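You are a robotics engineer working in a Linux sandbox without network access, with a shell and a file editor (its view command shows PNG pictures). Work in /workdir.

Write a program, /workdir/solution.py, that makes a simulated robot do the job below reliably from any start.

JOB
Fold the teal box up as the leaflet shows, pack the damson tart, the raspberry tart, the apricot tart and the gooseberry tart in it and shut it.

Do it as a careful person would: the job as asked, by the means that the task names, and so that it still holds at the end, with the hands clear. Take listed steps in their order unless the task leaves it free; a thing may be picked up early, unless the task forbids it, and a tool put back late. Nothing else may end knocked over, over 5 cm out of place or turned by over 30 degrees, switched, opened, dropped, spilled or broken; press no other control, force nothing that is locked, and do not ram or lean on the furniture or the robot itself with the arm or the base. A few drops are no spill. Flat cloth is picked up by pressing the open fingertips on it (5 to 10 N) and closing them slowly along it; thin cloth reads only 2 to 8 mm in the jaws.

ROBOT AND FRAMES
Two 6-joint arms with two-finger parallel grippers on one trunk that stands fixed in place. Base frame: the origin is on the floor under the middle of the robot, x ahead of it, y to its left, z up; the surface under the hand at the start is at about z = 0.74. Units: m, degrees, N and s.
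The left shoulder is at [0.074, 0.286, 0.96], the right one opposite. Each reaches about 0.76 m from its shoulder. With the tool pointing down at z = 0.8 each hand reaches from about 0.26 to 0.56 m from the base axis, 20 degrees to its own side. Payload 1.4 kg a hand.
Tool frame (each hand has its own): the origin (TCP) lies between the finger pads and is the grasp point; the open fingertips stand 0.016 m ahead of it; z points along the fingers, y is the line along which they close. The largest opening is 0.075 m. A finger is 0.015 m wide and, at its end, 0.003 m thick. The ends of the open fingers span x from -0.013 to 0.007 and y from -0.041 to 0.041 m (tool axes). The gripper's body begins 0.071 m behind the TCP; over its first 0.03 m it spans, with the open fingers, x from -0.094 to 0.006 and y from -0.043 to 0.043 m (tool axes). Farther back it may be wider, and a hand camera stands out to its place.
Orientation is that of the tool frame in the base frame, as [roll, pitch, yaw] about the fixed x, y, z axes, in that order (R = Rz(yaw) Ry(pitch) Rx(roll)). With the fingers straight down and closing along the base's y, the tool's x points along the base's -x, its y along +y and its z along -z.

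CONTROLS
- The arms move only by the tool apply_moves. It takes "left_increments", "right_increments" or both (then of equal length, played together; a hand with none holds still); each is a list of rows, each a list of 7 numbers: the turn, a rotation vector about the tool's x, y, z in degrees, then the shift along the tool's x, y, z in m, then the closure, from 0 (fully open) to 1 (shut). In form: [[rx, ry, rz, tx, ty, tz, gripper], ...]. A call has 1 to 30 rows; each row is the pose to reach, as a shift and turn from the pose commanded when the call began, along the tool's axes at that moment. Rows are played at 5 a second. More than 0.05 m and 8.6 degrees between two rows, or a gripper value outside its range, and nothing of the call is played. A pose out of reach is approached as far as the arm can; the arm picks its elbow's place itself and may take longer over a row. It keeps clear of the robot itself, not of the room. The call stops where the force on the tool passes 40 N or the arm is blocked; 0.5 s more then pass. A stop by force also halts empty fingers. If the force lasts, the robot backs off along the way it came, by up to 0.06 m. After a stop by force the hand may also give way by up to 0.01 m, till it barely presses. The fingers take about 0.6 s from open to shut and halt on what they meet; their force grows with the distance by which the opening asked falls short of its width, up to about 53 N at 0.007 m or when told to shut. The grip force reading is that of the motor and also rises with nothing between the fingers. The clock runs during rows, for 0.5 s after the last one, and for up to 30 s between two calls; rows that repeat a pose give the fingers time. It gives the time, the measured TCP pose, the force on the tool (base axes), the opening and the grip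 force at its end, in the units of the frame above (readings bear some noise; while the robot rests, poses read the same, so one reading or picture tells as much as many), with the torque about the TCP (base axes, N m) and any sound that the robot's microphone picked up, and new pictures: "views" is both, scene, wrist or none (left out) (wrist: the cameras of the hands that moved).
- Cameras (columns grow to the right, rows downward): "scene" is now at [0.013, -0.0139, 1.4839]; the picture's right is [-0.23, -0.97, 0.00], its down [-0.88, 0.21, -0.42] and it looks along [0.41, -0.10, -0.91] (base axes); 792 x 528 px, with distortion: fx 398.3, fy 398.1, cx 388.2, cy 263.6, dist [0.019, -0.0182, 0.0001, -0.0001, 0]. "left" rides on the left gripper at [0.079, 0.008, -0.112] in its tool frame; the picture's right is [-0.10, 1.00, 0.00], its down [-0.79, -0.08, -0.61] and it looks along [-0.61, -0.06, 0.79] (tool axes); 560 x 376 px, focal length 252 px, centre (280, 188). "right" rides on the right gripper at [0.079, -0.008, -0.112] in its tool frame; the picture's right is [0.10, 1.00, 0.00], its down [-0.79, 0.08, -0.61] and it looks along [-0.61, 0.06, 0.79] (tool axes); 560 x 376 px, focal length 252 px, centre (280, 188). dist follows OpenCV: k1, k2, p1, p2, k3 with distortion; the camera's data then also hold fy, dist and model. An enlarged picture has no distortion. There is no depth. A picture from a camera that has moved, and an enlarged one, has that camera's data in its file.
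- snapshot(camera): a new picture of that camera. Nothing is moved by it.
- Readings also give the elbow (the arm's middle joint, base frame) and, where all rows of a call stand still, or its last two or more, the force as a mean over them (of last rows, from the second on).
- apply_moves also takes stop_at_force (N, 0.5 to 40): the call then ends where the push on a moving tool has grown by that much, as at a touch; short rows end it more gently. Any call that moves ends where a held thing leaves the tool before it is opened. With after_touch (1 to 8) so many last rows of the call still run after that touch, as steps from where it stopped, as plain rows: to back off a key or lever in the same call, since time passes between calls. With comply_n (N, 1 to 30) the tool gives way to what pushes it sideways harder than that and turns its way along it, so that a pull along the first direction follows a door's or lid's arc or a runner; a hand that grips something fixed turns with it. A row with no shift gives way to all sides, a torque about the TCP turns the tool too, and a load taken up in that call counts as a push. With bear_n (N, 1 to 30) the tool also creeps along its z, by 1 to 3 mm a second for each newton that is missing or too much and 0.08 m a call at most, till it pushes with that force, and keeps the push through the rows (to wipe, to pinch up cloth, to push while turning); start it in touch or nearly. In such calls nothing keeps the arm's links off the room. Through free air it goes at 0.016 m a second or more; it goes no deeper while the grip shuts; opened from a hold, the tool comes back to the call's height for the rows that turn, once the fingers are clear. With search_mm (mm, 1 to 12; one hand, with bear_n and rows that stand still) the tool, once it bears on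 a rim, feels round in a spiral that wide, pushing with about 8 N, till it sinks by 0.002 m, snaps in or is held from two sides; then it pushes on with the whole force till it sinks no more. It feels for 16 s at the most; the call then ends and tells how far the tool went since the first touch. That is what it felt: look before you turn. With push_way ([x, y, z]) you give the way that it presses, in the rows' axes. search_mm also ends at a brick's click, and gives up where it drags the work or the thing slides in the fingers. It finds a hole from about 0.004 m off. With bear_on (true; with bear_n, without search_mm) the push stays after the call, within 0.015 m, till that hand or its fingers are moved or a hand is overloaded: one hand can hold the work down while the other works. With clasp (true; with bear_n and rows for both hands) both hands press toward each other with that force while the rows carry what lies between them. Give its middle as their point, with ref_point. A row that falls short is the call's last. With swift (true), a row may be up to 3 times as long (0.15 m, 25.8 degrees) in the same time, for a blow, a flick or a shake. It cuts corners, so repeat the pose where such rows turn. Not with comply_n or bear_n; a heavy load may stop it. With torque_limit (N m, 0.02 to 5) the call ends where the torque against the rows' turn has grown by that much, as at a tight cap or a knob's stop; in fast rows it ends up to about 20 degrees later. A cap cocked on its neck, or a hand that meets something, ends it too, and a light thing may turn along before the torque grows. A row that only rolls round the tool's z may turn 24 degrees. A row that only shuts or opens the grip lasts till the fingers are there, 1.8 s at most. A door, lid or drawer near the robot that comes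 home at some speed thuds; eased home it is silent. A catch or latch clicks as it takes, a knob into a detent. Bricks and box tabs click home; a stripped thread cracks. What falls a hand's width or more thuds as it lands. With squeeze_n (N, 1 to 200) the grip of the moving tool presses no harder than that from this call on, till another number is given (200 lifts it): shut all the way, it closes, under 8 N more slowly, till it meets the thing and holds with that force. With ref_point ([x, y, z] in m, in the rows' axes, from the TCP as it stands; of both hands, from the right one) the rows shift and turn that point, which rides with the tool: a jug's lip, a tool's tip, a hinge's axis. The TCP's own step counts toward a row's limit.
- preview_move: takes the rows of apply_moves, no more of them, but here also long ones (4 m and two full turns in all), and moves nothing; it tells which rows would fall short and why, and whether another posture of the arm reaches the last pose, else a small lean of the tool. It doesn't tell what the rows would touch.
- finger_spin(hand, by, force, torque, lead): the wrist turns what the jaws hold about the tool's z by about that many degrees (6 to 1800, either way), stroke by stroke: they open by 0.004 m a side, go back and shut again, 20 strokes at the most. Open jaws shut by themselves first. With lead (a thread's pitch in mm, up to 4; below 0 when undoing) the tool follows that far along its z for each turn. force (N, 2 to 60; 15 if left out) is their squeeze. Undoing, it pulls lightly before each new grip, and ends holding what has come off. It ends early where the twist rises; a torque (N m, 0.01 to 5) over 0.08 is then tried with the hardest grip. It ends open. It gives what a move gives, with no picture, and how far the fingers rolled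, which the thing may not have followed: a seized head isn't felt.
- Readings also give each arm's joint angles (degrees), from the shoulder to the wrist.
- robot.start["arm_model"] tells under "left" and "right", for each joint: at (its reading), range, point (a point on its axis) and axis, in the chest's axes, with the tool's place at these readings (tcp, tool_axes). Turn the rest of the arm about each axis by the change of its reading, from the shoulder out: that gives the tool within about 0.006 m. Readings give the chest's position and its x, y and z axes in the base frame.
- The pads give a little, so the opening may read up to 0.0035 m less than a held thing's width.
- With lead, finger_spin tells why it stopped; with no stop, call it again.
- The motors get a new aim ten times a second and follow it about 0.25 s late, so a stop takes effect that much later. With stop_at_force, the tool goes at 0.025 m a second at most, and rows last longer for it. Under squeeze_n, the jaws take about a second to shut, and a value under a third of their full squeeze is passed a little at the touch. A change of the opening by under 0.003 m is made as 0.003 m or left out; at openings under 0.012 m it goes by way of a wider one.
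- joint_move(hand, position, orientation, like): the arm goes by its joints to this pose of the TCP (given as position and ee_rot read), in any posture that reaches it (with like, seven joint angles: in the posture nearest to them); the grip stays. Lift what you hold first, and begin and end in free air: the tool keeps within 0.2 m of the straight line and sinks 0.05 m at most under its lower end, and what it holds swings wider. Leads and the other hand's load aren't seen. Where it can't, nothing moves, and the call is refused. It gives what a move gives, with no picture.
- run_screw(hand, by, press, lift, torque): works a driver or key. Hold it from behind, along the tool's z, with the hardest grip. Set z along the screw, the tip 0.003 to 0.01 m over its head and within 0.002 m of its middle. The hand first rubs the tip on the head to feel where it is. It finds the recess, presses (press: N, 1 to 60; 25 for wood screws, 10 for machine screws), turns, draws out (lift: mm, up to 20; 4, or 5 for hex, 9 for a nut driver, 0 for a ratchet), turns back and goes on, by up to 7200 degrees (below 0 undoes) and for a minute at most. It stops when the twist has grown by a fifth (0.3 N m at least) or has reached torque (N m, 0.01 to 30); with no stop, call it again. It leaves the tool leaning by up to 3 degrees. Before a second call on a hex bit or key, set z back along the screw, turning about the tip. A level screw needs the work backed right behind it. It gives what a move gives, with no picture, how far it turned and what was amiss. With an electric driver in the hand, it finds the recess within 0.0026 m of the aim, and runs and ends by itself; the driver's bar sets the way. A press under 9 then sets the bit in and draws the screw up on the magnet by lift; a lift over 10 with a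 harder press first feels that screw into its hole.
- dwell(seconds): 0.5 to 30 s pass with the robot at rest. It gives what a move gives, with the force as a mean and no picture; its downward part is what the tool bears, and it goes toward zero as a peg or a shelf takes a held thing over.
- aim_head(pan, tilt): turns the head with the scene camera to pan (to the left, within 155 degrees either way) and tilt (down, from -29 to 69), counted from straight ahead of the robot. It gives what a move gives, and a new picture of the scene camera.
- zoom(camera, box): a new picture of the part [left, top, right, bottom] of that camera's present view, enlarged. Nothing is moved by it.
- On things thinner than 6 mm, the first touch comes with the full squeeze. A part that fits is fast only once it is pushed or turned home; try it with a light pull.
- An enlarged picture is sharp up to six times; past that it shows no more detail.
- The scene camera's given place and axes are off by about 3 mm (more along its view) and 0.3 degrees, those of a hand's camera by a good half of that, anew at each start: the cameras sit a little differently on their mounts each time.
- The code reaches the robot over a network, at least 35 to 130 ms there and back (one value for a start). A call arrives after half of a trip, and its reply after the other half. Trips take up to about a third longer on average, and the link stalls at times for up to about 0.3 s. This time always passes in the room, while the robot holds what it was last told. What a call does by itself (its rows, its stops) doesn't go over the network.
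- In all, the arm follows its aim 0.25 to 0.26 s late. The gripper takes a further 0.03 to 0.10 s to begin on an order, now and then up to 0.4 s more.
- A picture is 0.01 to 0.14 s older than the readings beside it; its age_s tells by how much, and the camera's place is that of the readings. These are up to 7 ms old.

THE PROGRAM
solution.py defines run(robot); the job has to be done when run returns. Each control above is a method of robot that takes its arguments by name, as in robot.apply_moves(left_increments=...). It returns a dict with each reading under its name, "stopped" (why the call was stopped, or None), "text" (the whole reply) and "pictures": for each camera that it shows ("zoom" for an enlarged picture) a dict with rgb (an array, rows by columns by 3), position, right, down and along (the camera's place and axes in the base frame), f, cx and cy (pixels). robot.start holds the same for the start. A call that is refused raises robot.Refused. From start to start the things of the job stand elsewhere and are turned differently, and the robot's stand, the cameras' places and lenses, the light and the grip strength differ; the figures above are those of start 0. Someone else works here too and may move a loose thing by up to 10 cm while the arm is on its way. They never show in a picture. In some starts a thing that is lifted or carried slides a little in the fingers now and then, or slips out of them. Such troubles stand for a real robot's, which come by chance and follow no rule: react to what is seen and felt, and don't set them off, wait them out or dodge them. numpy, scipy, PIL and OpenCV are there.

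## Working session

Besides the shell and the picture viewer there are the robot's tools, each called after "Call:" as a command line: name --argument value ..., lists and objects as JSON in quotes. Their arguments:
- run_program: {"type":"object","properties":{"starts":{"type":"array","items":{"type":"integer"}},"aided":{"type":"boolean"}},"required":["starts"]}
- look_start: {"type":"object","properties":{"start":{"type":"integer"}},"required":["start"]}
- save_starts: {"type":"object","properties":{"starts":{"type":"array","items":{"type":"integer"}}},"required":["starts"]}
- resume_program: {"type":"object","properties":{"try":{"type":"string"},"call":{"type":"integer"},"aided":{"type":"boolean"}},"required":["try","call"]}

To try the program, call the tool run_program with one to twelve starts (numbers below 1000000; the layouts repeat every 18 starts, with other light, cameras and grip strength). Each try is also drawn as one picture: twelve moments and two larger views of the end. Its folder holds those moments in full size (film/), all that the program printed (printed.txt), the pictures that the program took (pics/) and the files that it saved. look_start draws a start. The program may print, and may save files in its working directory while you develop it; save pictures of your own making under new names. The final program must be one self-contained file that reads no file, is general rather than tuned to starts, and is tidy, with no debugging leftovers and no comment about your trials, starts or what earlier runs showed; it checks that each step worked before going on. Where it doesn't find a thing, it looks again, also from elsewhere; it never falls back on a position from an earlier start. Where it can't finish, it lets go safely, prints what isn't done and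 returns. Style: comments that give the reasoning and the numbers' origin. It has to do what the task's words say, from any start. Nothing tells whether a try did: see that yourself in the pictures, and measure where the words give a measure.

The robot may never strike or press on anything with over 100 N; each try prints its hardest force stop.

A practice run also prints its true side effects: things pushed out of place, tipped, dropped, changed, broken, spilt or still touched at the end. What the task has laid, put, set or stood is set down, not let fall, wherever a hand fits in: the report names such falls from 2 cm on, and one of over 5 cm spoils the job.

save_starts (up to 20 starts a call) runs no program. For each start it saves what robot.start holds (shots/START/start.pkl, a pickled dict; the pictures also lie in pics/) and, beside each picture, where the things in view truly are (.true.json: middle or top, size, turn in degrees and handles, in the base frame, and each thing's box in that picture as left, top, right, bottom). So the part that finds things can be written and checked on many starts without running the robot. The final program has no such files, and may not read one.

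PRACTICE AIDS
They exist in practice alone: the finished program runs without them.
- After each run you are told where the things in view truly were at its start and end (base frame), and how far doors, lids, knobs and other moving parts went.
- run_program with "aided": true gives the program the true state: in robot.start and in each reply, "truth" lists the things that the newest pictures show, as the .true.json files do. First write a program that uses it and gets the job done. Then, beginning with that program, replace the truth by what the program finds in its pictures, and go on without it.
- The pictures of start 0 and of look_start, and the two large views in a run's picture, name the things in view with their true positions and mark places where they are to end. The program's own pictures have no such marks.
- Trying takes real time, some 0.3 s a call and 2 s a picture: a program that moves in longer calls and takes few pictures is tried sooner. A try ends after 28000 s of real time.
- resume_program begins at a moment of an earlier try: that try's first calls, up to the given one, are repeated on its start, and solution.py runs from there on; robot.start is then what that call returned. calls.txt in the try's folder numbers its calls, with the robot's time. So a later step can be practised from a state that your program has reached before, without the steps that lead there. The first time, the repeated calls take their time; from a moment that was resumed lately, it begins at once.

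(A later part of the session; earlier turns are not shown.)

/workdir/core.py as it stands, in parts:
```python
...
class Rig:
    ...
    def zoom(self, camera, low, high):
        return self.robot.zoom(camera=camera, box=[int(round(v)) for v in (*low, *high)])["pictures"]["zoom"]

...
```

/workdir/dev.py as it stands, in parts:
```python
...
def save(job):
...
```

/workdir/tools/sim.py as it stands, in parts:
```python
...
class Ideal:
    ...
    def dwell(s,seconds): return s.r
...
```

View /tmp/a.png

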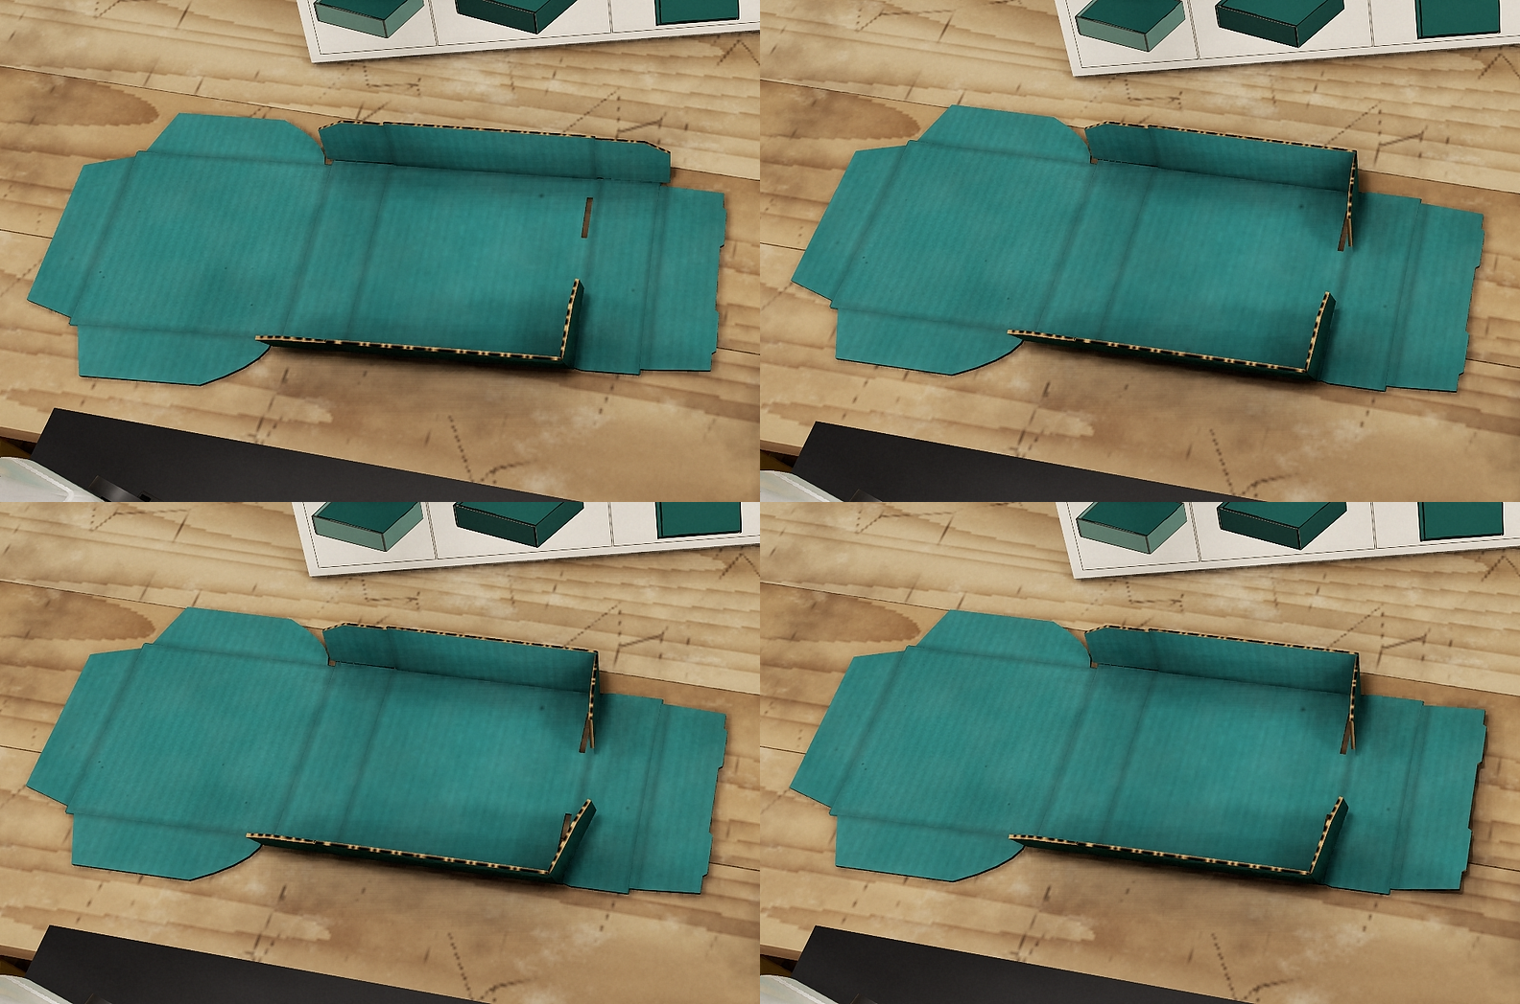

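```bash
cd /workdir && grep -n "^def \|^class " paths.py && sed -n '/^def holding/,/^def tipping/p' paths.py
```

```text
9:class Plan:
16:class Paths:
58:def hold(point, heading, flip, pitch=0.0):
67:def leaning(lean, pitch, flip=1):
72:def backed_off(way, distance):
76:def over_table(way):
82:def places_on(name):
88:def pinching(name, angles):
130:def edge_grips(name, angles):
147:def ear_grips(name, angles):
158:def handling(name, angles, grip, angle, out, back):
178:def bending(name, angles, press=5.0):
202:def by_the_front(angles, hands, height, out, back):
215:def hauling(angles, poses):
220:def carrying(angles, poses):
231:def dragging(angles, poses):
246:def tipping(angles):
253:def holding(angles):
269:def rolling(angles):
304:def pressing(angles, force, hand, y=3.5 - END_CREASE):
329:def flap_push(angles):
334:def tucking(angles):
359:def closing(angles):
391:def tart_grip(place, heading, pitch):
396:class Packing:
def holding(angles):
    """Grip a side near its back end, and tip the blank about its far end if a finger doesn't fit under the near one."""
    tipped = rocked(6.5 if angles["front"] + angles["top"] + angles["inner"] < 35 else 0, FLAP_EDGE)

    def path(name, flip, pitch):
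        crease = crease_frame(name, 60)
        grip = hold(crease((25 - WALL, 0, 0))[:2], crease.yaw, flip * crease.R[0, 0], flip * pitch)
        at, upright = panel_frame(name, angles) * grip, panel_frame(name, {name: 90}) * grip
        return [Way(at + 45 * EZ, 30)], [Way(at, 30)], [Way(tipped * upright, 0, box=tipped)], [Way(upright, 0, -5 * EZ)]

    # The hand leans to the back, out of the other one's way. It had best take the near side, unless the far one sags.
    best = "sideR" if angles["sideR"] < angles["sideL"] - 7 else "sideL"
    return Paths(("left",), [(cost + 2 * (name != best), path(name, flip, pitch)) for name in ("sideL", "sideR")
                             for cost, flip, pitch in ((0, 1, 35), (0, -1, 20), (1, 1, 20), (1, -1, 5))], angles, ["sideL", "sideR"])


def rolling(angles):
    """Lift the front wall against the ears, wipe the inner wall over them, squeeze it to the front wall and stroke it down.

    The front wall has to stand upright before the inner wall meets the ears, or it drags them along. The wipe keeps
    37 mm from the creases: nearer, it jams on the ears; past the wall's edge, it bends only one crease of the two,
    and the tabs stay too high. The points are the inner fingertip's y and z, the lean, the opening, the push and the press.
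    """
    def path(x, pitch):
        def way(y, z, lean, opening, push=0.0, press=0.0):
            at = fingertip(1, opening)
            return Way(placed((x, y, z), leaning(lean, pitch), at), opening, (0, push, -press), at)

        low = 6 + 6 * sin(pitch)  # the fingertip's lowest corner is then 3 mm over the base
        wipe = [(-55, 69, 35, 45, 4, 4), (-46, 50, 17, 45, 3, 5), (-49, low + 29, 0, 42, 1, 5), (-55, low + 18, 0, 35, 0, 4),
                (-63, low + 9, 0, 26, -0.5, 3)]
        if angles["front"] > 80:
            hover, down, roll = (-63, 80, 0, 40), [(-63, 30, 0, 40)], wipe[-1:]
        elif angles["top"] + angles["inner"] > 45:  # a wall that has sprung back is stood up by the outer finger
            hover, down = (-155, 100, 40, 75), [(-155, 60, 40, 75)]
            roll = [(-93, 70, 40, 75), (-72, 72, 40, 66, 1), (-58, 72, 40, 52, 3)] + wipe
        else:
            hover, down = (-205, 48, 40, 0), [(-200, 18, 40, 0), (-164, 16, 40, 0)]
            roll = [(-164, 50, 40, 0, 0, -1), (-148, 70, 40, 0, 1, -1), (-120, 76, 40, 0, 2), (-90, 80, 35, 45, 3),
                    (-70, 79, 35, 45, 4, 2)] + wipe
        # The tabs would jam on the base short of their slots. The hand leans out, so that its pad lifts the inner wall.
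        rock = [way(-82, low - 2 + lean / 4, lean, 0) for lean in (0, 0, 7, 7, 7, 0)]
        # The jaws leave wide open and go high, so that they miss a wall that springs up again.
        away = [way(-46, z, 0, FULL_OPENING) for z in (low + 3, low + 3, 100)]
        return ([way(*hover)], [way(*point) for point in down], [way(*point) for point in roll],
                [way(-63, 5, 0, 26, 0, 1), way(-74, 5, 0, 14)], rock, [way(-76, low + 11, 0, 15), way(-83, low + 2, 0, 0)], away)

    return Paths(("right",), [(pitch / 10 - x / 15, path(x, pitch)) for x in (0, -20) for pitch in (0, 15, 25, 35, 42)],
                 angles, FRONT_PANELS + ("base",))


def pressing(angles, force, hand, y=3.5 - END_CREASE):
    """The shut fingertips bear on the top of the double wall, lying across it so as not to miss it, or on the lid.

    They touch before they press: the aim for a force lies to the side, too, where the hand leans.
    """
    def path(x, lean, pitch, quarter):
        corner = lowest_corner(-lean * quarter)

        def way(z, press=0.0):
            return Way(placed((x, y - lean / 35, z), leaning(lean, pitch) @ turn(quarter * EZ), corner), 0, -press * EZ, corner)

        return [way(80)], [way(56), way(49), way(49), way(51, force)]

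    # The right hand leans to the front, out of the left one's way.
    places = itertools.product((0, -45, 45), (25, 35, 43)) if hand == "right" else [(0, 0)]
    return Paths((hand,), [(lean / 8 + abs(x) / 90 + pitch / 15, path(x, lean, pitch, quarter)) for x, lean in places
                           for pitch in (0, 15, 30) for quarter in (-90, 90)], angles, (*FRONT_PANELS, *family("lid")))


# The hands close in on the flap and the back wall, go down with the lid, and ease off once the flap is in.
# Each entry is the lid's angle, how far the hands have closed in, and the share of their push.
TUCK = ([(68, t, t) for t in np.linspace(0, 1, 6)] + [(lid, 1, 1) for lid in np.arange(68, 83, 1.25)]
        + [(83 + 4 * t, 1, 1 - t) for t in (0.2, 0.4, 0.6, 0.8, 1, 1)])


def flap_push(angles):
    """What it takes to hold the flap at 110 degrees; the edge clears the wall from 96 on."""
    return 0.075 * (110 - min(angles["flap"], 70))


def tucking(angles):
    """The fingers straddle the double wall, so that the box stays while the lid comes over. Then they push the flap in.

    The flap would else land on the wall. They hold it just past the upright, and go down with it.
    """
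    def path(lean, pitch):
        R = leaning(lean, pitch)

        def astride(z, opening):
            return Way(placed((0, 5.5 - END_CREASE, z), R, TIP), opening)

        def on_flap(lid, near, share):
            flap = panel_frame("flap", {"back": 90, "lid": lid, "flap": 186 - lid})
            lever = min(30, flap((0, FLAP_CREASE, 0))[2] - WALL - 8)
            point = flap((0, FLAP_CREASE + lever, -CARD / 2)) + (1 - near) * vec(0, -28, 8)
            return Way(placed(point, R, TIP + 2.2 * EY), 0, share * flap_push(angles) * EY)

        return ([astride(80, 42)], [astride(38, 42), astride(38, 42), astride(38, 21)],
                [backed_off(astride(38, 24), 45), on_flap(TUCK[0][0], -0.6, 0)],
                [on_flap(*entry) for entry in TUCK], [backed_off(on_flap(*TUCK[-1]), 40)])

    return Paths(("right",), [(abs(lean - 38) / 5 + pitch / 12, path(lean, pitch)) for lean in (33, 38, 45) for pitch in (0, 15, 30)],
                 angles, FRONT_PANELS)


def closing(angles):
    """A finger pushes the lid over from behind. The back wall's crease is the softer, so that wall comes up first.

    Then the hand opens, and its other finger stands behind that wall: the table alone wouldn't bear the push on the flap.
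    """
    first = angles["back"], angles["lid"]

    def path(flip, pitch):
        def way(back, lid, along, lean, up=0.0, off=0.0, press=0.0, push=0.0):
            at = lowest_corner(pitch * (not up)) + (0, -flip * (2.2 + up / 6), -up)
            lid = panel_frame("lid", {"back": max(back, first[0]), "lid": max(lid, first[1])})
            return Way(placed(lid((0, LID_CREASE + along, -CARD / 2 - off)), leaning(-lean, pitch, flip), at), 0, (0, -push, -press), at)

        def spanning(lid, near=0.0, share=0.0, press=3.5, off=0.0, height=36.0):
            at = lowest_corner(pitch) - flip * FULL_OPENING / 2 * EY
            point = panel_frame("lid", {"back": 90, "lid": lid})((0, LID_CREASE + 44 + lid / 5 + 13 * near, -CARD / 2))
            lean = np.degrees(np.arcsin((point[2] - height) / FULL_OPENING))
            force = 0, -max(share * flap_push(angles), press * cos(lid)), -press
            return Way(placed(point + off * EZ, leaning(-lean, pitch, flip), at), FULL_OPENING, force, at)

        if sum(first) < 60:  # a low lid is lifted on the finger's back
            up = [way(*first, 195, 50, 20, 10), way(*first, 166, 50, 20), way(55, 3, 164, 50, 20), way(75, 6, 164, 45, 20),
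                  way(88, 8, 140, 38), way(90, 18, 130, 25), way(90, 32, 115, 12), way(90, 45, 98, 5), way(90, 54, 85, 3)]
        else:  # one that has been bent before is pushed near its crease, or the wings would come down on the ears
            up = [way(*first, 42, 42, off=20), way(*first, 42, 42), way(70, 45, 42, 30, push=1), way(90, 54, 45, 3, push=2)]
        return (up[:1], up[1:] + [spanning(58, height=64)], [spanning(*entry) for entry in TUCK], [spanning(90, press=7.5)],
                [spanning(90, press=0, off=off) for off in (6, 50)])

    return Paths(("left",), [(abs(pitch) / 12, path(flip, pitch)) for flip in (1, -1) for pitch in (0, 15, 30, -15)],
                 angles, family("back"))


def tart_grip(place, heading, pitch):
    """The pads are on the tart's middle, and the fingers' lowest corner is 4 mm over its underside."""
    return placed(place + (4 + 7 * cos(pitch) + 6 * sin(pitch)) * EZ, turn(heading * EZ) @ leaning(0, pitch), (0, 0, 9))


class Packing:
    """The paths by which some tarts, given by their places, could be carried into the box one after the other."""

    NARROW = TART_WIDTH + 10  # the opening between the walls and the other tarts

    def __init__(self, tarts, packed, angles):
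        self.tarts, self.card = tarts, np.vstack([card_points(angles)] + [TART_SKIN + place for place in packed])
        self.spots = [spot for spot in SPOTS if all(np.linalg.norm(spot - place) > TART_WIDTH + 2 for place in packed)]

    def plans(self, rig, box, things, least):
        """The plan for the first tart, if all have one. The spots that are hardest to reach are filled first."""
        card, spots, plans = box(self.card), [tuple(box(spot)) for spot in self.spots], []

        def around(place):
            return np.vstack([card, things[(things[:, 2] > place[2] + 2) & (np.hypot(*(things - place)[:, :2].T) > 30)]])

        @functools.cache
        def grip(arm, pitch, place):
            """The best (room, heading, opening) at a place."""
            points, found = around(place), []
            opening = self.NARROW if np.abs(box.local(place)).max() < END_CREASE else FULL_OPENING
            for heading in sorted(range(-120, 121, 15), key=abs):
                tools, room = [tart_grip(place + rise * EZ, heading - 15 * arm.side, pitch) for rise in (0, 20, 45, 65)], AMPLE
                for tool in tools[::-1]:
                    if room >= least:
                        room = min(room, arm.margin(Way(tool)))
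                        room = min(room, rig.clearance(arm, tool, opening, points) + 2) if room >= least else room
                if room >= least:
                    found.append((room - abs(heading) / 60, heading - 15 * arm.side, opening))
                if found and max(found)[0] > AMPLE - abs(heading) / 60 - 1:
                    break
            return max(found, default=None)

        def carry(arm, pitch, start, spot):
            (_, first, opening), (_, last, _) = grip(arm, pitch, tuple(start)), grip(arm, pitch, spot)

            def way(place, t, opening=None):
                return Way(tart_grip(place, first + t * (last - first), pitch), opening)

            # No higher than the other tarts and the walls ask for, so that a slip would be a short fall.
            low, high, points = [], [], around(start)
            for t in np.linspace(0, 1, int(np.linalg.norm(spot - start) / 24) + 2):
                place = start + t * (spot - start)
                if np.abs(box.local(place)[:2]).max() < END_CREASE + TART_WIDTH / 2 + 34:
                    high.append(way(vec(*place[:2], TABLE + WALL + 12), t))
                else:
                    low.append(way(vec(*place[:2], TABLE + BOARD + TART_HEIGHT + 10), t))
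            if all(arm.margin(way) > least / 2 and rig.clearance(arm, way.tool, TART_WIDTH, points) > least for way in low + high):
                # The pose over the spot is repeated, or the arm would cut that corner.
                return ([way(start + 45 * EZ, 0, opening)], [way(start, 0)], low, high + high[-1:],
                        [way(spot - EZ / 2, 1)], [way(spot + 65 * EZ, 1, self.NARROW)])

        for start in self.tarts:
            options = []
            for arm, pitch in itertools.product((rig.right, rig.left), (0, 12, 24, 36, 44)):
                pick = grip(arm, pitch, tuple(start))
                for spot in spots if pick else ():
                    if put := grip(arm, pitch, spot):
                        merit = min(pick[0], put[0]) - pitch / 8
                        options.append((merit + np.linalg.norm(spot - arm.foot((60, 300 * arm.side, TABLE))) / 8, merit, arm, pitch, spot))
            for _, merit, arm, pitch, spot in sorted(options, key=lambda option: -option[0]):
                if legs := carry(arm, pitch, start, spot):
                    plans.append(Plan(merit, arm, legs))
                    spots.remove(spot)
                    break
            else:
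                return
        yield Plan(min(plan.merit for plan in plans), plans[0].arm, plans[0].legs)
```

```bash
cd /workdir && sed -n 420,434p runs/120_start148/calls.txt | awk '{printf "%s:%s%s ", $1,$2,($4=="apply_moves"?"":substr($4,1,1))}'; cat > solution.py <<'E'
def run(robot):
    r = robot.dwell(seconds=.5)
    print({k: v for k, v in r.items() if k.startswith(('left', 'right')) and 'elbow' not in k})
    r = robot.zoom(camera='scene', box=[150, 100, 600, 400])
    for t in r['truth']:
        if 'teal' in t['name'] and 'ear' not in t['name']: print(t['name'], t.get('centre'), t.get('tilt'), t.get('foot_top_z'))
    robot.snapshot(camera='right'); robot.snapshot(camera='left')
E
```

```text
420:1013.6j 421:1020.4 422:1025.3 423:1026.1j 424:1026.1z 425:1026.3z 426:1043.4 427:1043.5z 428:1045.1 429:1047.4 430:1050.0 431:1056.8 432:1061.0 433:1063.1 434:1064.7 
```

Call:
resume_program --try "120_start148" --call 433 --aided true

```text
start 148: the program ran to its end; ended at 1064 s after 4 calls; force stops 1, the hardest at 40 N; side effects: sr box left side is still touched; sr box inner is still touched; picture: runs/131_start148/film.png
truly, at the start (base frame, m): teal box middle [0.325, 0.297, 0.741], turned 14.0 degrees; damson tart middle [0.512, -0.078, 0.761], turned -174.0 degrees; teal box inside top [0.324, 0.298, 0.743], turned 14.0 degrees; raspberry tart middle [0.429, -0.087, 0.761], turned -151.0 degrees; apricot tart middle [0.522, -0.167, 0.761], turned -128.0 degrees; gooseberry tart middle [0.438, -0.176, 0.761], turned -105.0 degrees; teal box front wall middle [0.352, 0.189, 0.741], turned to -0.0 degrees (shut 90.0, open 0.0); teal box wall top middle [0.358, 0.163, 0.741], turned to -0.0 degrees (shut 90.0,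 open 0.0); teal box inner wall middle [0.365, 0.136, 0.741], turned to 0.0 degrees (shut 90.0, open 0.0); teal box left front ear middle [0.25, 0.162, 0.741], turned to -0.0 degrees (shut 90.0, open 0.0); teal box right front ear middle [0.454, 0.213, 0.741], turned to -0.0 degrees (shut 90.0, open 0.0); teal box left side middle [0.222, 0.271, 0.741], turned to 0.0 degrees (shut 90.0, open 0.0); teal box right side middle [0.427, 0.322, 0.741], turned to 0.0 degrees (shut 90.0, open 0.0); teal box back wall middle [0.298, 0.404, 0.741], turned to -0.0 degrees (shut 90.0, open 0.0); teal box left back ear middle [0.195, 0.378, 0.741], turned to 0.0 degrees (shut 90.0, open 0.0); cooling board middle [0.475, -0.127, 0.746], turned -174.0 degrees
truly, at the end (base frame, m): teal box middle [0.362, 0.252, 0.767], turned 2.0 degrees; damson tart middle [0.512, -0.078, 0.761], turned -174.0 degrees; teal box inside top [0.362, 0.254, 0.769], turned 2.0 degrees; raspberry tart middle [0.429, -0.087, 0.761], turned -151.0 degrees; apricot tart middle [0.522, -0.167, 0.761], turned -128.0 degrees; gooseberry tart middle [0.438, -0.176, 0.761], turned -105.0 degrees; teal box inner wall middle [0.369, 0.088, 0.783], turned to 0.1 degrees (shut 90.0, open 0.0); teal box left back ear middle [0.276, 0.361, 0.791], turned to -0.0 degrees (shut 90.0, open 0.0); teal box wall top middle [0.368, 0.114, 0.78], turned to 0.4 degrees (shut 90.0, open 0.0); teal box left side middle [0.281, 0.251, 0.801], turned to 83.8 degrees (shut 90.0, open 0.0); teal box front wall middle [0.366, 0.142, 0.777], turned to 1.0 degrees (shut 90.0, open 0.0); teal box back wall middle [0.357, 0.362, 0.759], turned to 1.8 degrees (shut 90.0, open 0.0); teal box left front ear middle [0.313, 0.161,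 0.808], turned to 72.3 degrees (shut 90.0, open 0.0); teal box right front ear middle [0.427, 0.17, 0.798], turned to 83.5 degrees (shut 90.0, open 0.0); teal box left lid wing middle [0.258, 0.468, 0.766], turned to 0.0 degrees (shut 90.0, open 0.0); teal box lid middle [0.353, 0.468, 0.755], turned to 1.5 degrees (shut 90.0, open 0.0)
truly, parts that move: teal box front wall turns from 90 (shut) to 0 (open) degrees: -0 at the start, -0 to 1 on the way, 1 at the end; teal box wall top turns from 90 (shut) to 0 (open) degrees: -0 at the start, -0.3 to 0.4 on the way, 0.4 at the end; teal box inner wall turns from 90 (shut) to 0 (open) degrees: 0 at the start, -0.2 to 0.1 on the way, 0.1 at the end; teal box left front ear turns from 90 (shut) to 0 (open) degrees: -0 at the start, -0.8 to 148.8 on the way, 72.3 at the end; teal box right front ear turns from 90 (shut) to 0 (open) degrees: -0 at the start, -0 to 146.8 on the way, 83.5 at the end; teal box left side turns from 90 (shut) to 0 (open) degrees: 0 at the start, 0 to 131.6 on the way, 83.8 at the end; teal box right side turns from 90 (shut) to 0 (open) degrees: 0 at the start, 0 to 133 on the way, 77.6 at the end; teal box back wall turns from 90 (shut) to 0 (open) degrees: -0 at the start, -0.5 to 1.8 on the way, 1.8 at the end
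{'left_position': [0.2787, 0.3126, 0.8107], 'left_ee_rot': [-177.7, 26.0, 91.9], 'left_force': [-0.1, 0.2, -1.5], 'left_mean force': [-0.03, 0.82, -2.06], 'left_wrist_torque': [0.06, -0.03, 0.02], 'left_opening': 0.0022, 'left_gripper_force': 28.8, 'left_joint angles': [-11.7, 6.8, 0.0, 139.2, 41.2, 64.9, -101.9], 'right_position': [0.3597, 0.072, 0.7689], 'right_ee_rot': [135.0, 28.5, 161.4], 'right_force': [-1.1, -3.9, 2.4], 'right_mean force': [-0.98, -4.62, 2.04], 'right_wrist_torque': [0.03, 0.04, 0.07], 'right_opening': 0.0, 'right_gripper_force': 0.0, 'right_joint angles': [47.3, 39.6, 0.0, 126.8, -38.0, 91.1, 53.3]}
teal box [0.362, 0.252, 0.767] 8 [0.75, 0.785]
teal box inside None None None
teal box inner wall [0.369, 0.088, 0.783] None None
teal box wall top [0.368, 0.114, 0.78] None None
teal box left side [0.281, 0.251, 0.801] None None
teal box front wall [0.366, 0.142, 0.777] None None
teal box back wall [0.357, 0.362, 0.759] None None
teal box left lid wing [0.258, 0.468, 0.766] None None
teal box lid [0.353, 0.468, 0.755] None None
```

```bash
cd /workdir && python3 - <<'E'
from PIL import Image
import glob
fs=sorted(glob.glob('/workdir/runs/131_start148/pics/*.png'))[-3:]; print(fs)
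ims=[Image.open(f) for f in fs]
m=Image.new('RGB',(1000+560,752))
m.paste(ims[0].resize((1000,int(ims[0].height*1000/ims[0].width))),(0,0)); m.paste(ims[1],(1000,0)); m.paste(ims[2],(1000,376))
m.save('/tmp/a.png')
E
sed -n 1,113p model.py | grep -v "^$" | head -75; sed -n 9,86p paths.py
```

```text
['/workdir/runs/131_start148/pics/490_zoom.png', '/workdir/runs/131_start148/pics/491_right.png', '/workdir/runs/131_start148/pics/492_left.png']
# ---------------------------------------------------------------- the box
# The blank's outline, measured in enlarged pictures. Its frame lies on the table under the middle of
# the base: x to the right side, y to the lid. The card is 3 mm thick and folds about its middle.
CARD = 3.0
SIDE_CREASE, SIDE_EDGE = 81.5, 129.4
EAR_CREASE, END_CREASE = 83.2, 86.6
TOP_CREASE, INNER_CREASE, INNER_EDGE = 134.8, 141.4, 186.8
LID_CREASE, FLAP_CREASE, FLAP_EDGE = 135.0, 298.0, 337.0
WING_CREASE, WING_EDGE = 76.8, 117.0
WALL = SIDE_EDGE - SIDE_CREASE
KEPT = 0.58  # a crease that is held for some seconds keeps this share of the farthest that it was bent
def both_halves(half):
    return half + [(-x, y) for x, y in half[::-1]]
def make_panels():
    """name: (the panel that it hangs on, a point of the crease, its axis, the outline anticlockwise)"""
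    panels = {"base": (None, None, None, both_halves([(SIDE_CREASE, -END_CREASE), (SIDE_CREASE, END_CREASE)]))}
    panels["front"] = ("base", (0, -END_CREASE), (-1, 0),
                       both_halves([(83, -TOP_CREASE), (83, -92), (SIDE_CREASE, -END_CREASE)]))
    panels["top"] = ("front", (0, -TOP_CREASE), (-1, 0), both_halves([(79, -INNER_CREASE), (79, -TOP_CREASE)]))
    panels["inner"] = ("top", (0, -INNER_CREASE), (-1, 0), both_halves(
        [(26.5, -INNER_EDGE), (28.5, -189.8), (61, -189.8), (63, -INNER_EDGE), (76, -INNER_EDGE), (79, -INNER_CREASE)]))
    panels["back"] = ("base", (0, END_CREASE), (1, 0), both_halves([(SIDE_CREASE, END_CREASE), (SIDE_CREASE, LID_CREASE)]))
    panels["lid"] = ("back", (0, LID_CREASE), (1, 0), both_halves([(77.7, LID_CREASE), (77.7, FLAP_CREASE)]))
    panels["flap"] = ("lid", (0, FLAP_CREASE), (1, 0), both_halves([(72.1, FLAP_CREASE), (60.6, FLAP_EDGE)]))
    for tag, s in (("R", 1), ("L", -1)):
        def sided(outline):
            return [(s * x, y) for x, y in outline[::s]]
        panels["side" + tag] = ("base", (s * SIDE_CREASE, 0), (0, -s), sided(
            [(SIDE_CREASE, -EAR_CREASE), (SIDE_EDGE, -EAR_CREASE), (SIDE_EDGE, EAR_CREASE), (SIDE_CREASE, EAR_CREASE)]))
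        panels["fear" + tag] = ("side" + tag, (0, -EAR_CREASE), (-1, 0), sided(
            [(84.1, -142.7), (117.5, -142.7), (127.5, -122.7), (127.5, -EAR_CREASE), (84.1, -EAR_CREASE)]))
        panels["bear" + tag] = ("side" + tag, (0, EAR_CREASE), (1, 0), sided(
            [(84.1, EAR_CREASE), (127.5, EAR_CREASE), (127.5, 118.7), (117.5, 138.7), (84.1, 138.7)]))
        panels["wing" + tag] = ("lid", (s * WING_CREASE, 0), (0, -s), sided(
            [(WING_CREASE, 140.4), (85, 142.1), (92.8, 146.8), (101.2, 156.1), (109.5, 168.8), (WING_EDGE, 185),
             (WING_EDGE, 275.4), (WING_CREASE, 290.4)]))
    return panels
PANELS = make_panels()
def panel_frame(name, angles):
    """The way from the flat blank (z = 0 in the card's middle) to the box's frame, for one panel."""
    parent, point, axis, _ = PANELS[name]
    if parent is None:
        return Frame((0, 0, CARD / 2))
    R, crease = turn(vec(*axis, 0) * angles.get(name, 0.0)), vec(*point, 0)
    return panel_frame(parent, angles) * Frame(crease - R @ crease, R)
def panel_frames(angles):
    return {name: panel_frame(name, angles) for name in PANELS}
def crease_frame(name, along=0.0):
    """A frame on a panel's crease, in the flat blank's axes: x away from the panel, y the crease's axis."""
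    _, point, axis, _ = PANELS[name]
    y = vec(*axis, 0)
    return Frame(vec(*point, 0) + along * np.abs(y), np.stack([np.cross(y, EZ), y, EZ], 1))
def reach_of(name):
    """How far a panel's outer edge is from its crease."""
    return -crease_frame(name).local([(x, y, 0) for x, y in PANELS[name][3]])[:, 0].min()
def spread(outline, spacing=7.0):
    """Points along a panel's outline and all over it."""
    corners = np.array(outline, float)
    edges = [a + t * (b - a) for a, b in zip(corners, np.roll(corners, -1, 0))
             for t in np.arange(0, 1, spacing / 1.5 / np.linalg.norm(b - a))]
    low, high = corners.min(0), corners.max(0)
    inside = [(x, y) for x in np.arange(low[0] + 5, high[0], 2 * spacing) for y in np.arange(low[1] + 5, high[1], 2 * spacing)
              if cv2.pointPolygonTest(corners.astype(np.float32), (x, y), False) > 0]
    return np.array([(x, y, 0) for x, y in edges + inside])
SPREAD = {name: spread(panel[3]) for name, panel in PANELS.items()}
def hangs_on(name, other):
    return name is not None and (name == other or hangs_on(PANELS[name][0], other))
def family(name):
    """A panel and all that hangs on it."""
    return [other for other in PANELS if hangs_on(other, name)]
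def card_points(angles, without=()):
    """Points all over the box in its own frame, without some panels."""
    return np.vstack([frame(SPREAD[name]) for name, frame in panel_frames(angles).items() if name not in without])
def rocked(angle, about=END_CREASE):
    """The box's pose, in its own frame, with the front tipped up: about the back wall's crease, or a line beyond."""
class Plan:
    """A path that an arm can follow, in legs of some ways each."""

    def __init__(self, merit, arm, legs):
        self.merit, self.arm, self.legs = merit, arm, legs


class Paths:
    """The paths by which a hand could do one thing, each as (cost, legs), and the panels that it has to touch."""

    def __init__(self, hands, paths, angles, touched):
        self.hands, self.card, self.paths, tools = hands, card_points(angles, touched), [], []
        for cost, legs in paths:
            ways = sum(legs, [])
            # The hand keeps the same room to the box wherever that lies.
            room = min(hand_gap(way.tool.local(way.box(self.card)), way.opening).min() for way in ways)
            if room > 0:
                self.paths.append((cost + max(5 - room, 0) / 2, len(tools), legs))
                tools += [way.tool for way in ways]
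        self.tools = Frame([tool.p for tool in tools], np.array([tool.R for tool in tools]))

    def plans(self, rig, box, things, least, other=None):
        """The plans that have the least room, first those that best keep off the joints' stops and all else."""
        def room_for(arm, ways, room):
            for way in ways:
                if room >= least:
                    room = min(room, arm.margin(way), rig.clearance(arm, way.tool, way.opening, things, other),
                               cdist(arm.bulk_at(way.tool)[1], way.box(self.card)).min() - FOREARM_RADIUS)
            return room

        if not self.paths:
            return
        costs, starts, paths = zip(*self.paths)
        found, hopes = [], []
        for arm in (getattr(rig, hand) for hand in self.hands):
            margins = np.minimum.reduceat(arm.margin(Way(box * self.tools)), starts)
            hopes += [(min(margin, AMPLE), cost - min(costs), arm, legs) for margin, cost, legs in zip(margins, costs, paths)]
        for room, cost, arm, legs in sorted((hope for hope in hopes if hope[0] >= least), key=lambda hope: hope[1] - hope[0]):
            while found and found[-1].merit >= room - cost:
                yield found.pop()
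            legs = [[way.on(box) for way in leg] for leg in legs]
            # A path that has failed twice makes way for others.
            failures = sum(np.abs(difference(legs[1][0].tool, tool) / (25, 25, 25, 8, 8, 8)).max() < 1 for tool in rig.tried)
            cost += 2 * max(failures - 1, 0)
            if (room := room_for(arm, sum(legs, []), room)) >= least:
                found = sorted([Plan(room - cost, arm, legs)] + found, key=lambda plan: plan.merit)
        yield from found[::-1]


def hold(point, heading, flip, pitch=0.0):
    """A grip on the faces of the card, in the flat blank's axes: where the fingers end and which way they point.

    With pitch the hand leans toward its camera's side, in the card's plane.
    """
    z = vec(cos(heading), sin(heading), 0)
    return placed((*point, 0), axes(z, flip * cross(EZ, z)) @ turn(-pitch * EY), TIP)


def leaning(lean, pitch, flip=1):
    """The fingers close along the box's y; the hand leans to the front by lean, and to its camera's side by pitch."""
    return turn(lean * EX) @ axes(-EZ, -flip * EX) @ turn(-pitch * EY)


def backed_off(way, distance):
    return Way(way.tool + -distance * way.tool.R[:, 2], way.opening, box=way.box)


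def over_table(way):
    """Backed off until the fingers' corners are 2 mm over the table, on which a leaning finger would jam."""
    corners = way.tool([TIP + (x, side * (way.opening / 2 + 2.2), 0) for x in (-6, 6) for side in (1, -1)])
    return backed_off(way, max(2 - corners[:, 2].min(), 0) / max(-way.tool.R[2, 2], 0.3))


def places_on(name):
    """Where along its crease a panel may be taken, each with its cost."""
    middle, span = {"side": (0, 60), "wing": (228, 30), "flap": (0, 40)}[name[:4]]
    return (0, middle), (1, middle - span), (1, middle + span)
```

View /tmp/a.png

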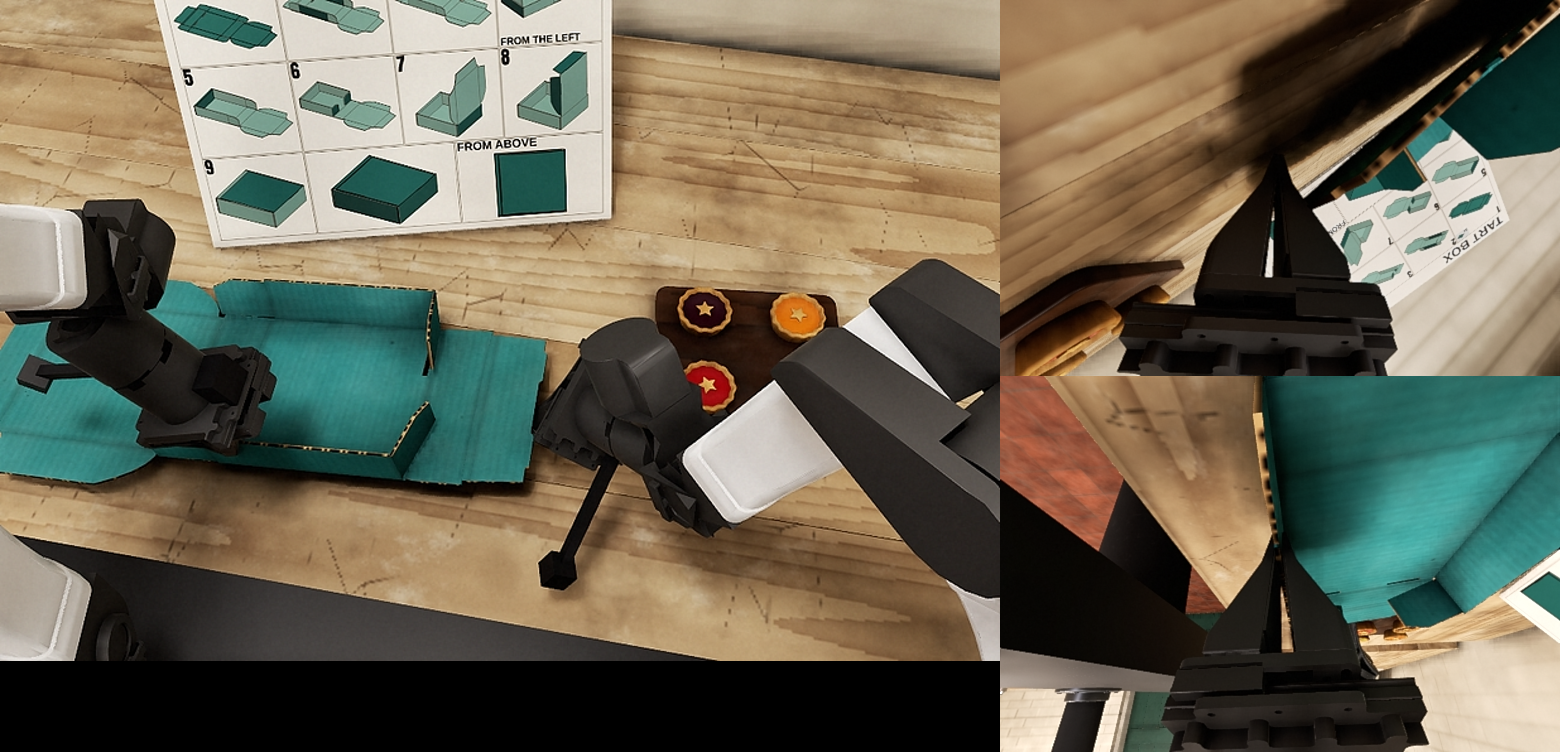

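Call:
resume_program --try "120_start148" --call 434 --aided true

```text
start 148: the program ran to its end; ended at 1066 s after 4 calls; force stops 0; side effects: sr box left side is still touched; sr box inner is still touched; picture: runs/132_start148/film.png
truly, at the start (base frame, m): teal box middle [0.325, 0.297, 0.741], turned 14.0 degrees; damson tart middle [0.512, -0.078, 0.761], turned -174.0 degrees; teal box inside top [0.324, 0.298, 0.743], turned 14.0 degrees; raspberry tart middle [0.429, -0.087, 0.761], turned -151.0 degrees; apricot tart middle [0.522, -0.167, 0.761], turned -128.0 degrees; gooseberry tart middle [0.438, -0.176, 0.761], turned -105.0 degrees; teal box front wall middle [0.352, 0.189, 0.741], turned to -0.0 degrees (shut 90.0, open 0.0); teal box wall top middle [0.358, 0.163, 0.741], turned to -0.0 degrees (shut 90.0, open 0.0); teal box inner wall middle [0.365, 0.136, 0.741], turned to 0.0 degrees (shut 90.0, open 0.0); teal box left front ear middle [0.25, 0.162, 0.741], turned to -0.0 degrees (shut 90.0, open 0.0); teal box right front ear middle [0.454, 0.213, 0.741], turned to -0.0 degrees (shut 90.0, open 0.0); teal box left side middle [0.222, 0.271, 0.741], turned to 0.0 degrees (shut 90.0, open 0.0); teal box right side middle [0.427, 0.322, 0.741], turned to 0.0 degrees (shut 90.0, open 0.0); teal box back wall middle [0.298, 0.404, 0.741], turned to -0.0 degrees (shut 90.0, open 0.0); teal box left back ear middle [0.195, 0.378, 0.741], turned to 0.0 degrees (shut 90.0, open 0.0); cooling board middle [0.475, -0.127, 0.746], turned -174.0 degrees
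truly, at the end (base frame, m): teal box middle [0.363, 0.246, 0.742], turned 3.0 degrees; damson tart middle [0.512, -0.078, 0.761], turned -174.0 degrees; teal box inside top [0.363, 0.248, 0.743], turned 3.0 degrees; raspberry tart middle [0.429, -0.087, 0.761], turned -151.0 degrees; apricot tart middle [0.522, -0.167, 0.761], turned -128.0 degrees; gooseberry tart middle [0.438, -0.176, 0.761], turned -105.0 degrees; teal box inner wall middle [0.37, 0.086, 0.765], turned to 9.3 degrees (shut 90.0, open 0.0); teal box wall top middle [0.369, 0.11, 0.752], turned to 10.8 degrees (shut 90.0, open 0.0); teal box left back ear middle [0.276, 0.353, 0.765], turned to -0.0 degrees (shut 90.0, open 0.0); teal box left side middle [0.281, 0.243, 0.766], turned to 89.1 degrees (shut 90.0, open 0.0); teal box front wall middle [0.368, 0.136, 0.746], turned to 10.7 degrees (shut 90.0, open 0.0); teal box left front ear middle [0.313, 0.152, 0.766], turned to 72.5 degrees (shut 90.0, open 0.0); teal box back wall middle [0.358, 0.357, 0.742], turned to 0.1 degrees (shut 90.0, open 0.0); teal box right front ear middle [0.425, 0.163, 0.771], turned to 83.5 degrees (shut 90.0, open 0.0); teal box left lid wing middle [0.258, 0.461, 0.742], turned to 0.0 degrees (shut 90.0, open 0.0); teal box right back ear middle [0.444, 0.36, 0.765], turned to 0.1 degrees (shut 90.0, open 0.0)
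truly, parts that move: teal box front wall turns from 90 (shut) to 0 (open) degrees: -0 at the start, -0 to 10.7 on the way, 10.7 at the end; teal box wall top turns from 90 (shut) to 0 (open) degrees: -0 at the start, -0 to 10.8 on the way, 10.8 at the end; teal box inner wall turns from 90 (shut) to 0 (open) degrees: 0 at the start, 0 to 9.3 on the way, 9.3 at the end; teal box left front ear turns from 90 (shut) to 0 (open) degrees: -0 at the start, -0 to 72.5 on the way, 72.5 at the end; teal box right front ear turns from 90 (shut) to 0 (open) degrees: -0 at the start, -0 to 83.5 on the way, 83.5 at the end; teal box left side turns from 90 (shut) to 0 (open) degrees: 0 at the start, 0 to 89.1 on the way, 89.1 at the end; teal box right side turns from 90 (shut) to 0 (open) degrees: 0 at the start, 0 to 0 on the way, 0 at the end; teal box back wall turns from 90 (shut) to 0 (open) degrees: -0 at the start, -0 to 1.8 on the way, 0.1 at the end
{'left_position': [0.2783, 0.3043, 0.7801], 'left_ee_rot': [-177.4, 20.8, 91.5], 'left_force': [-2.8, 1.3, 9.0], 'left_mean force': [-2.74, 1.98, 8.48], 'left_wrist_torque': [-0.11, -0.29, -0.05], 'left_opening': 0.0026, 'left_gripper_force': 29.3, 'left_joint angles': [-5.7, 11.1, 0.0, 143.0, 30.2, 69.5, -95.5], 'right_position': [0.3595, 0.0714, 0.7683], 'right_ee_rot': [135.3, 28.5, 161.4], 'right_force': [-1.2, -3.5, 2.2], 'right_mean force': [-1.11, -4.17, 1.77], 'right_wrist_torque': [0.1, -0.01, 0.06], 'right_opening': 0.0, 'right_gripper_force': 0.0, 'right_joint angles': [47.3, 39.6, 0.0, 126.8, -37.8, 91.3, 53.3]}
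teal box [0.363, 0.246, 0.742] 0 [0.74, 0.743]
teal box inside None None None
teal box inner wall [0.37, 0.086, 0.765] None None
teal box wall top [0.369, 0.11, 0.752] None None
teal box left side [0.281, 0.243, 0.766] None None
teal box front wall [0.368, 0.136, 0.746] None None
teal box back wall [0.358, 0.357, 0.742] None None
teal box left lid wing [0.258, 0.461, 0.742] None None
```

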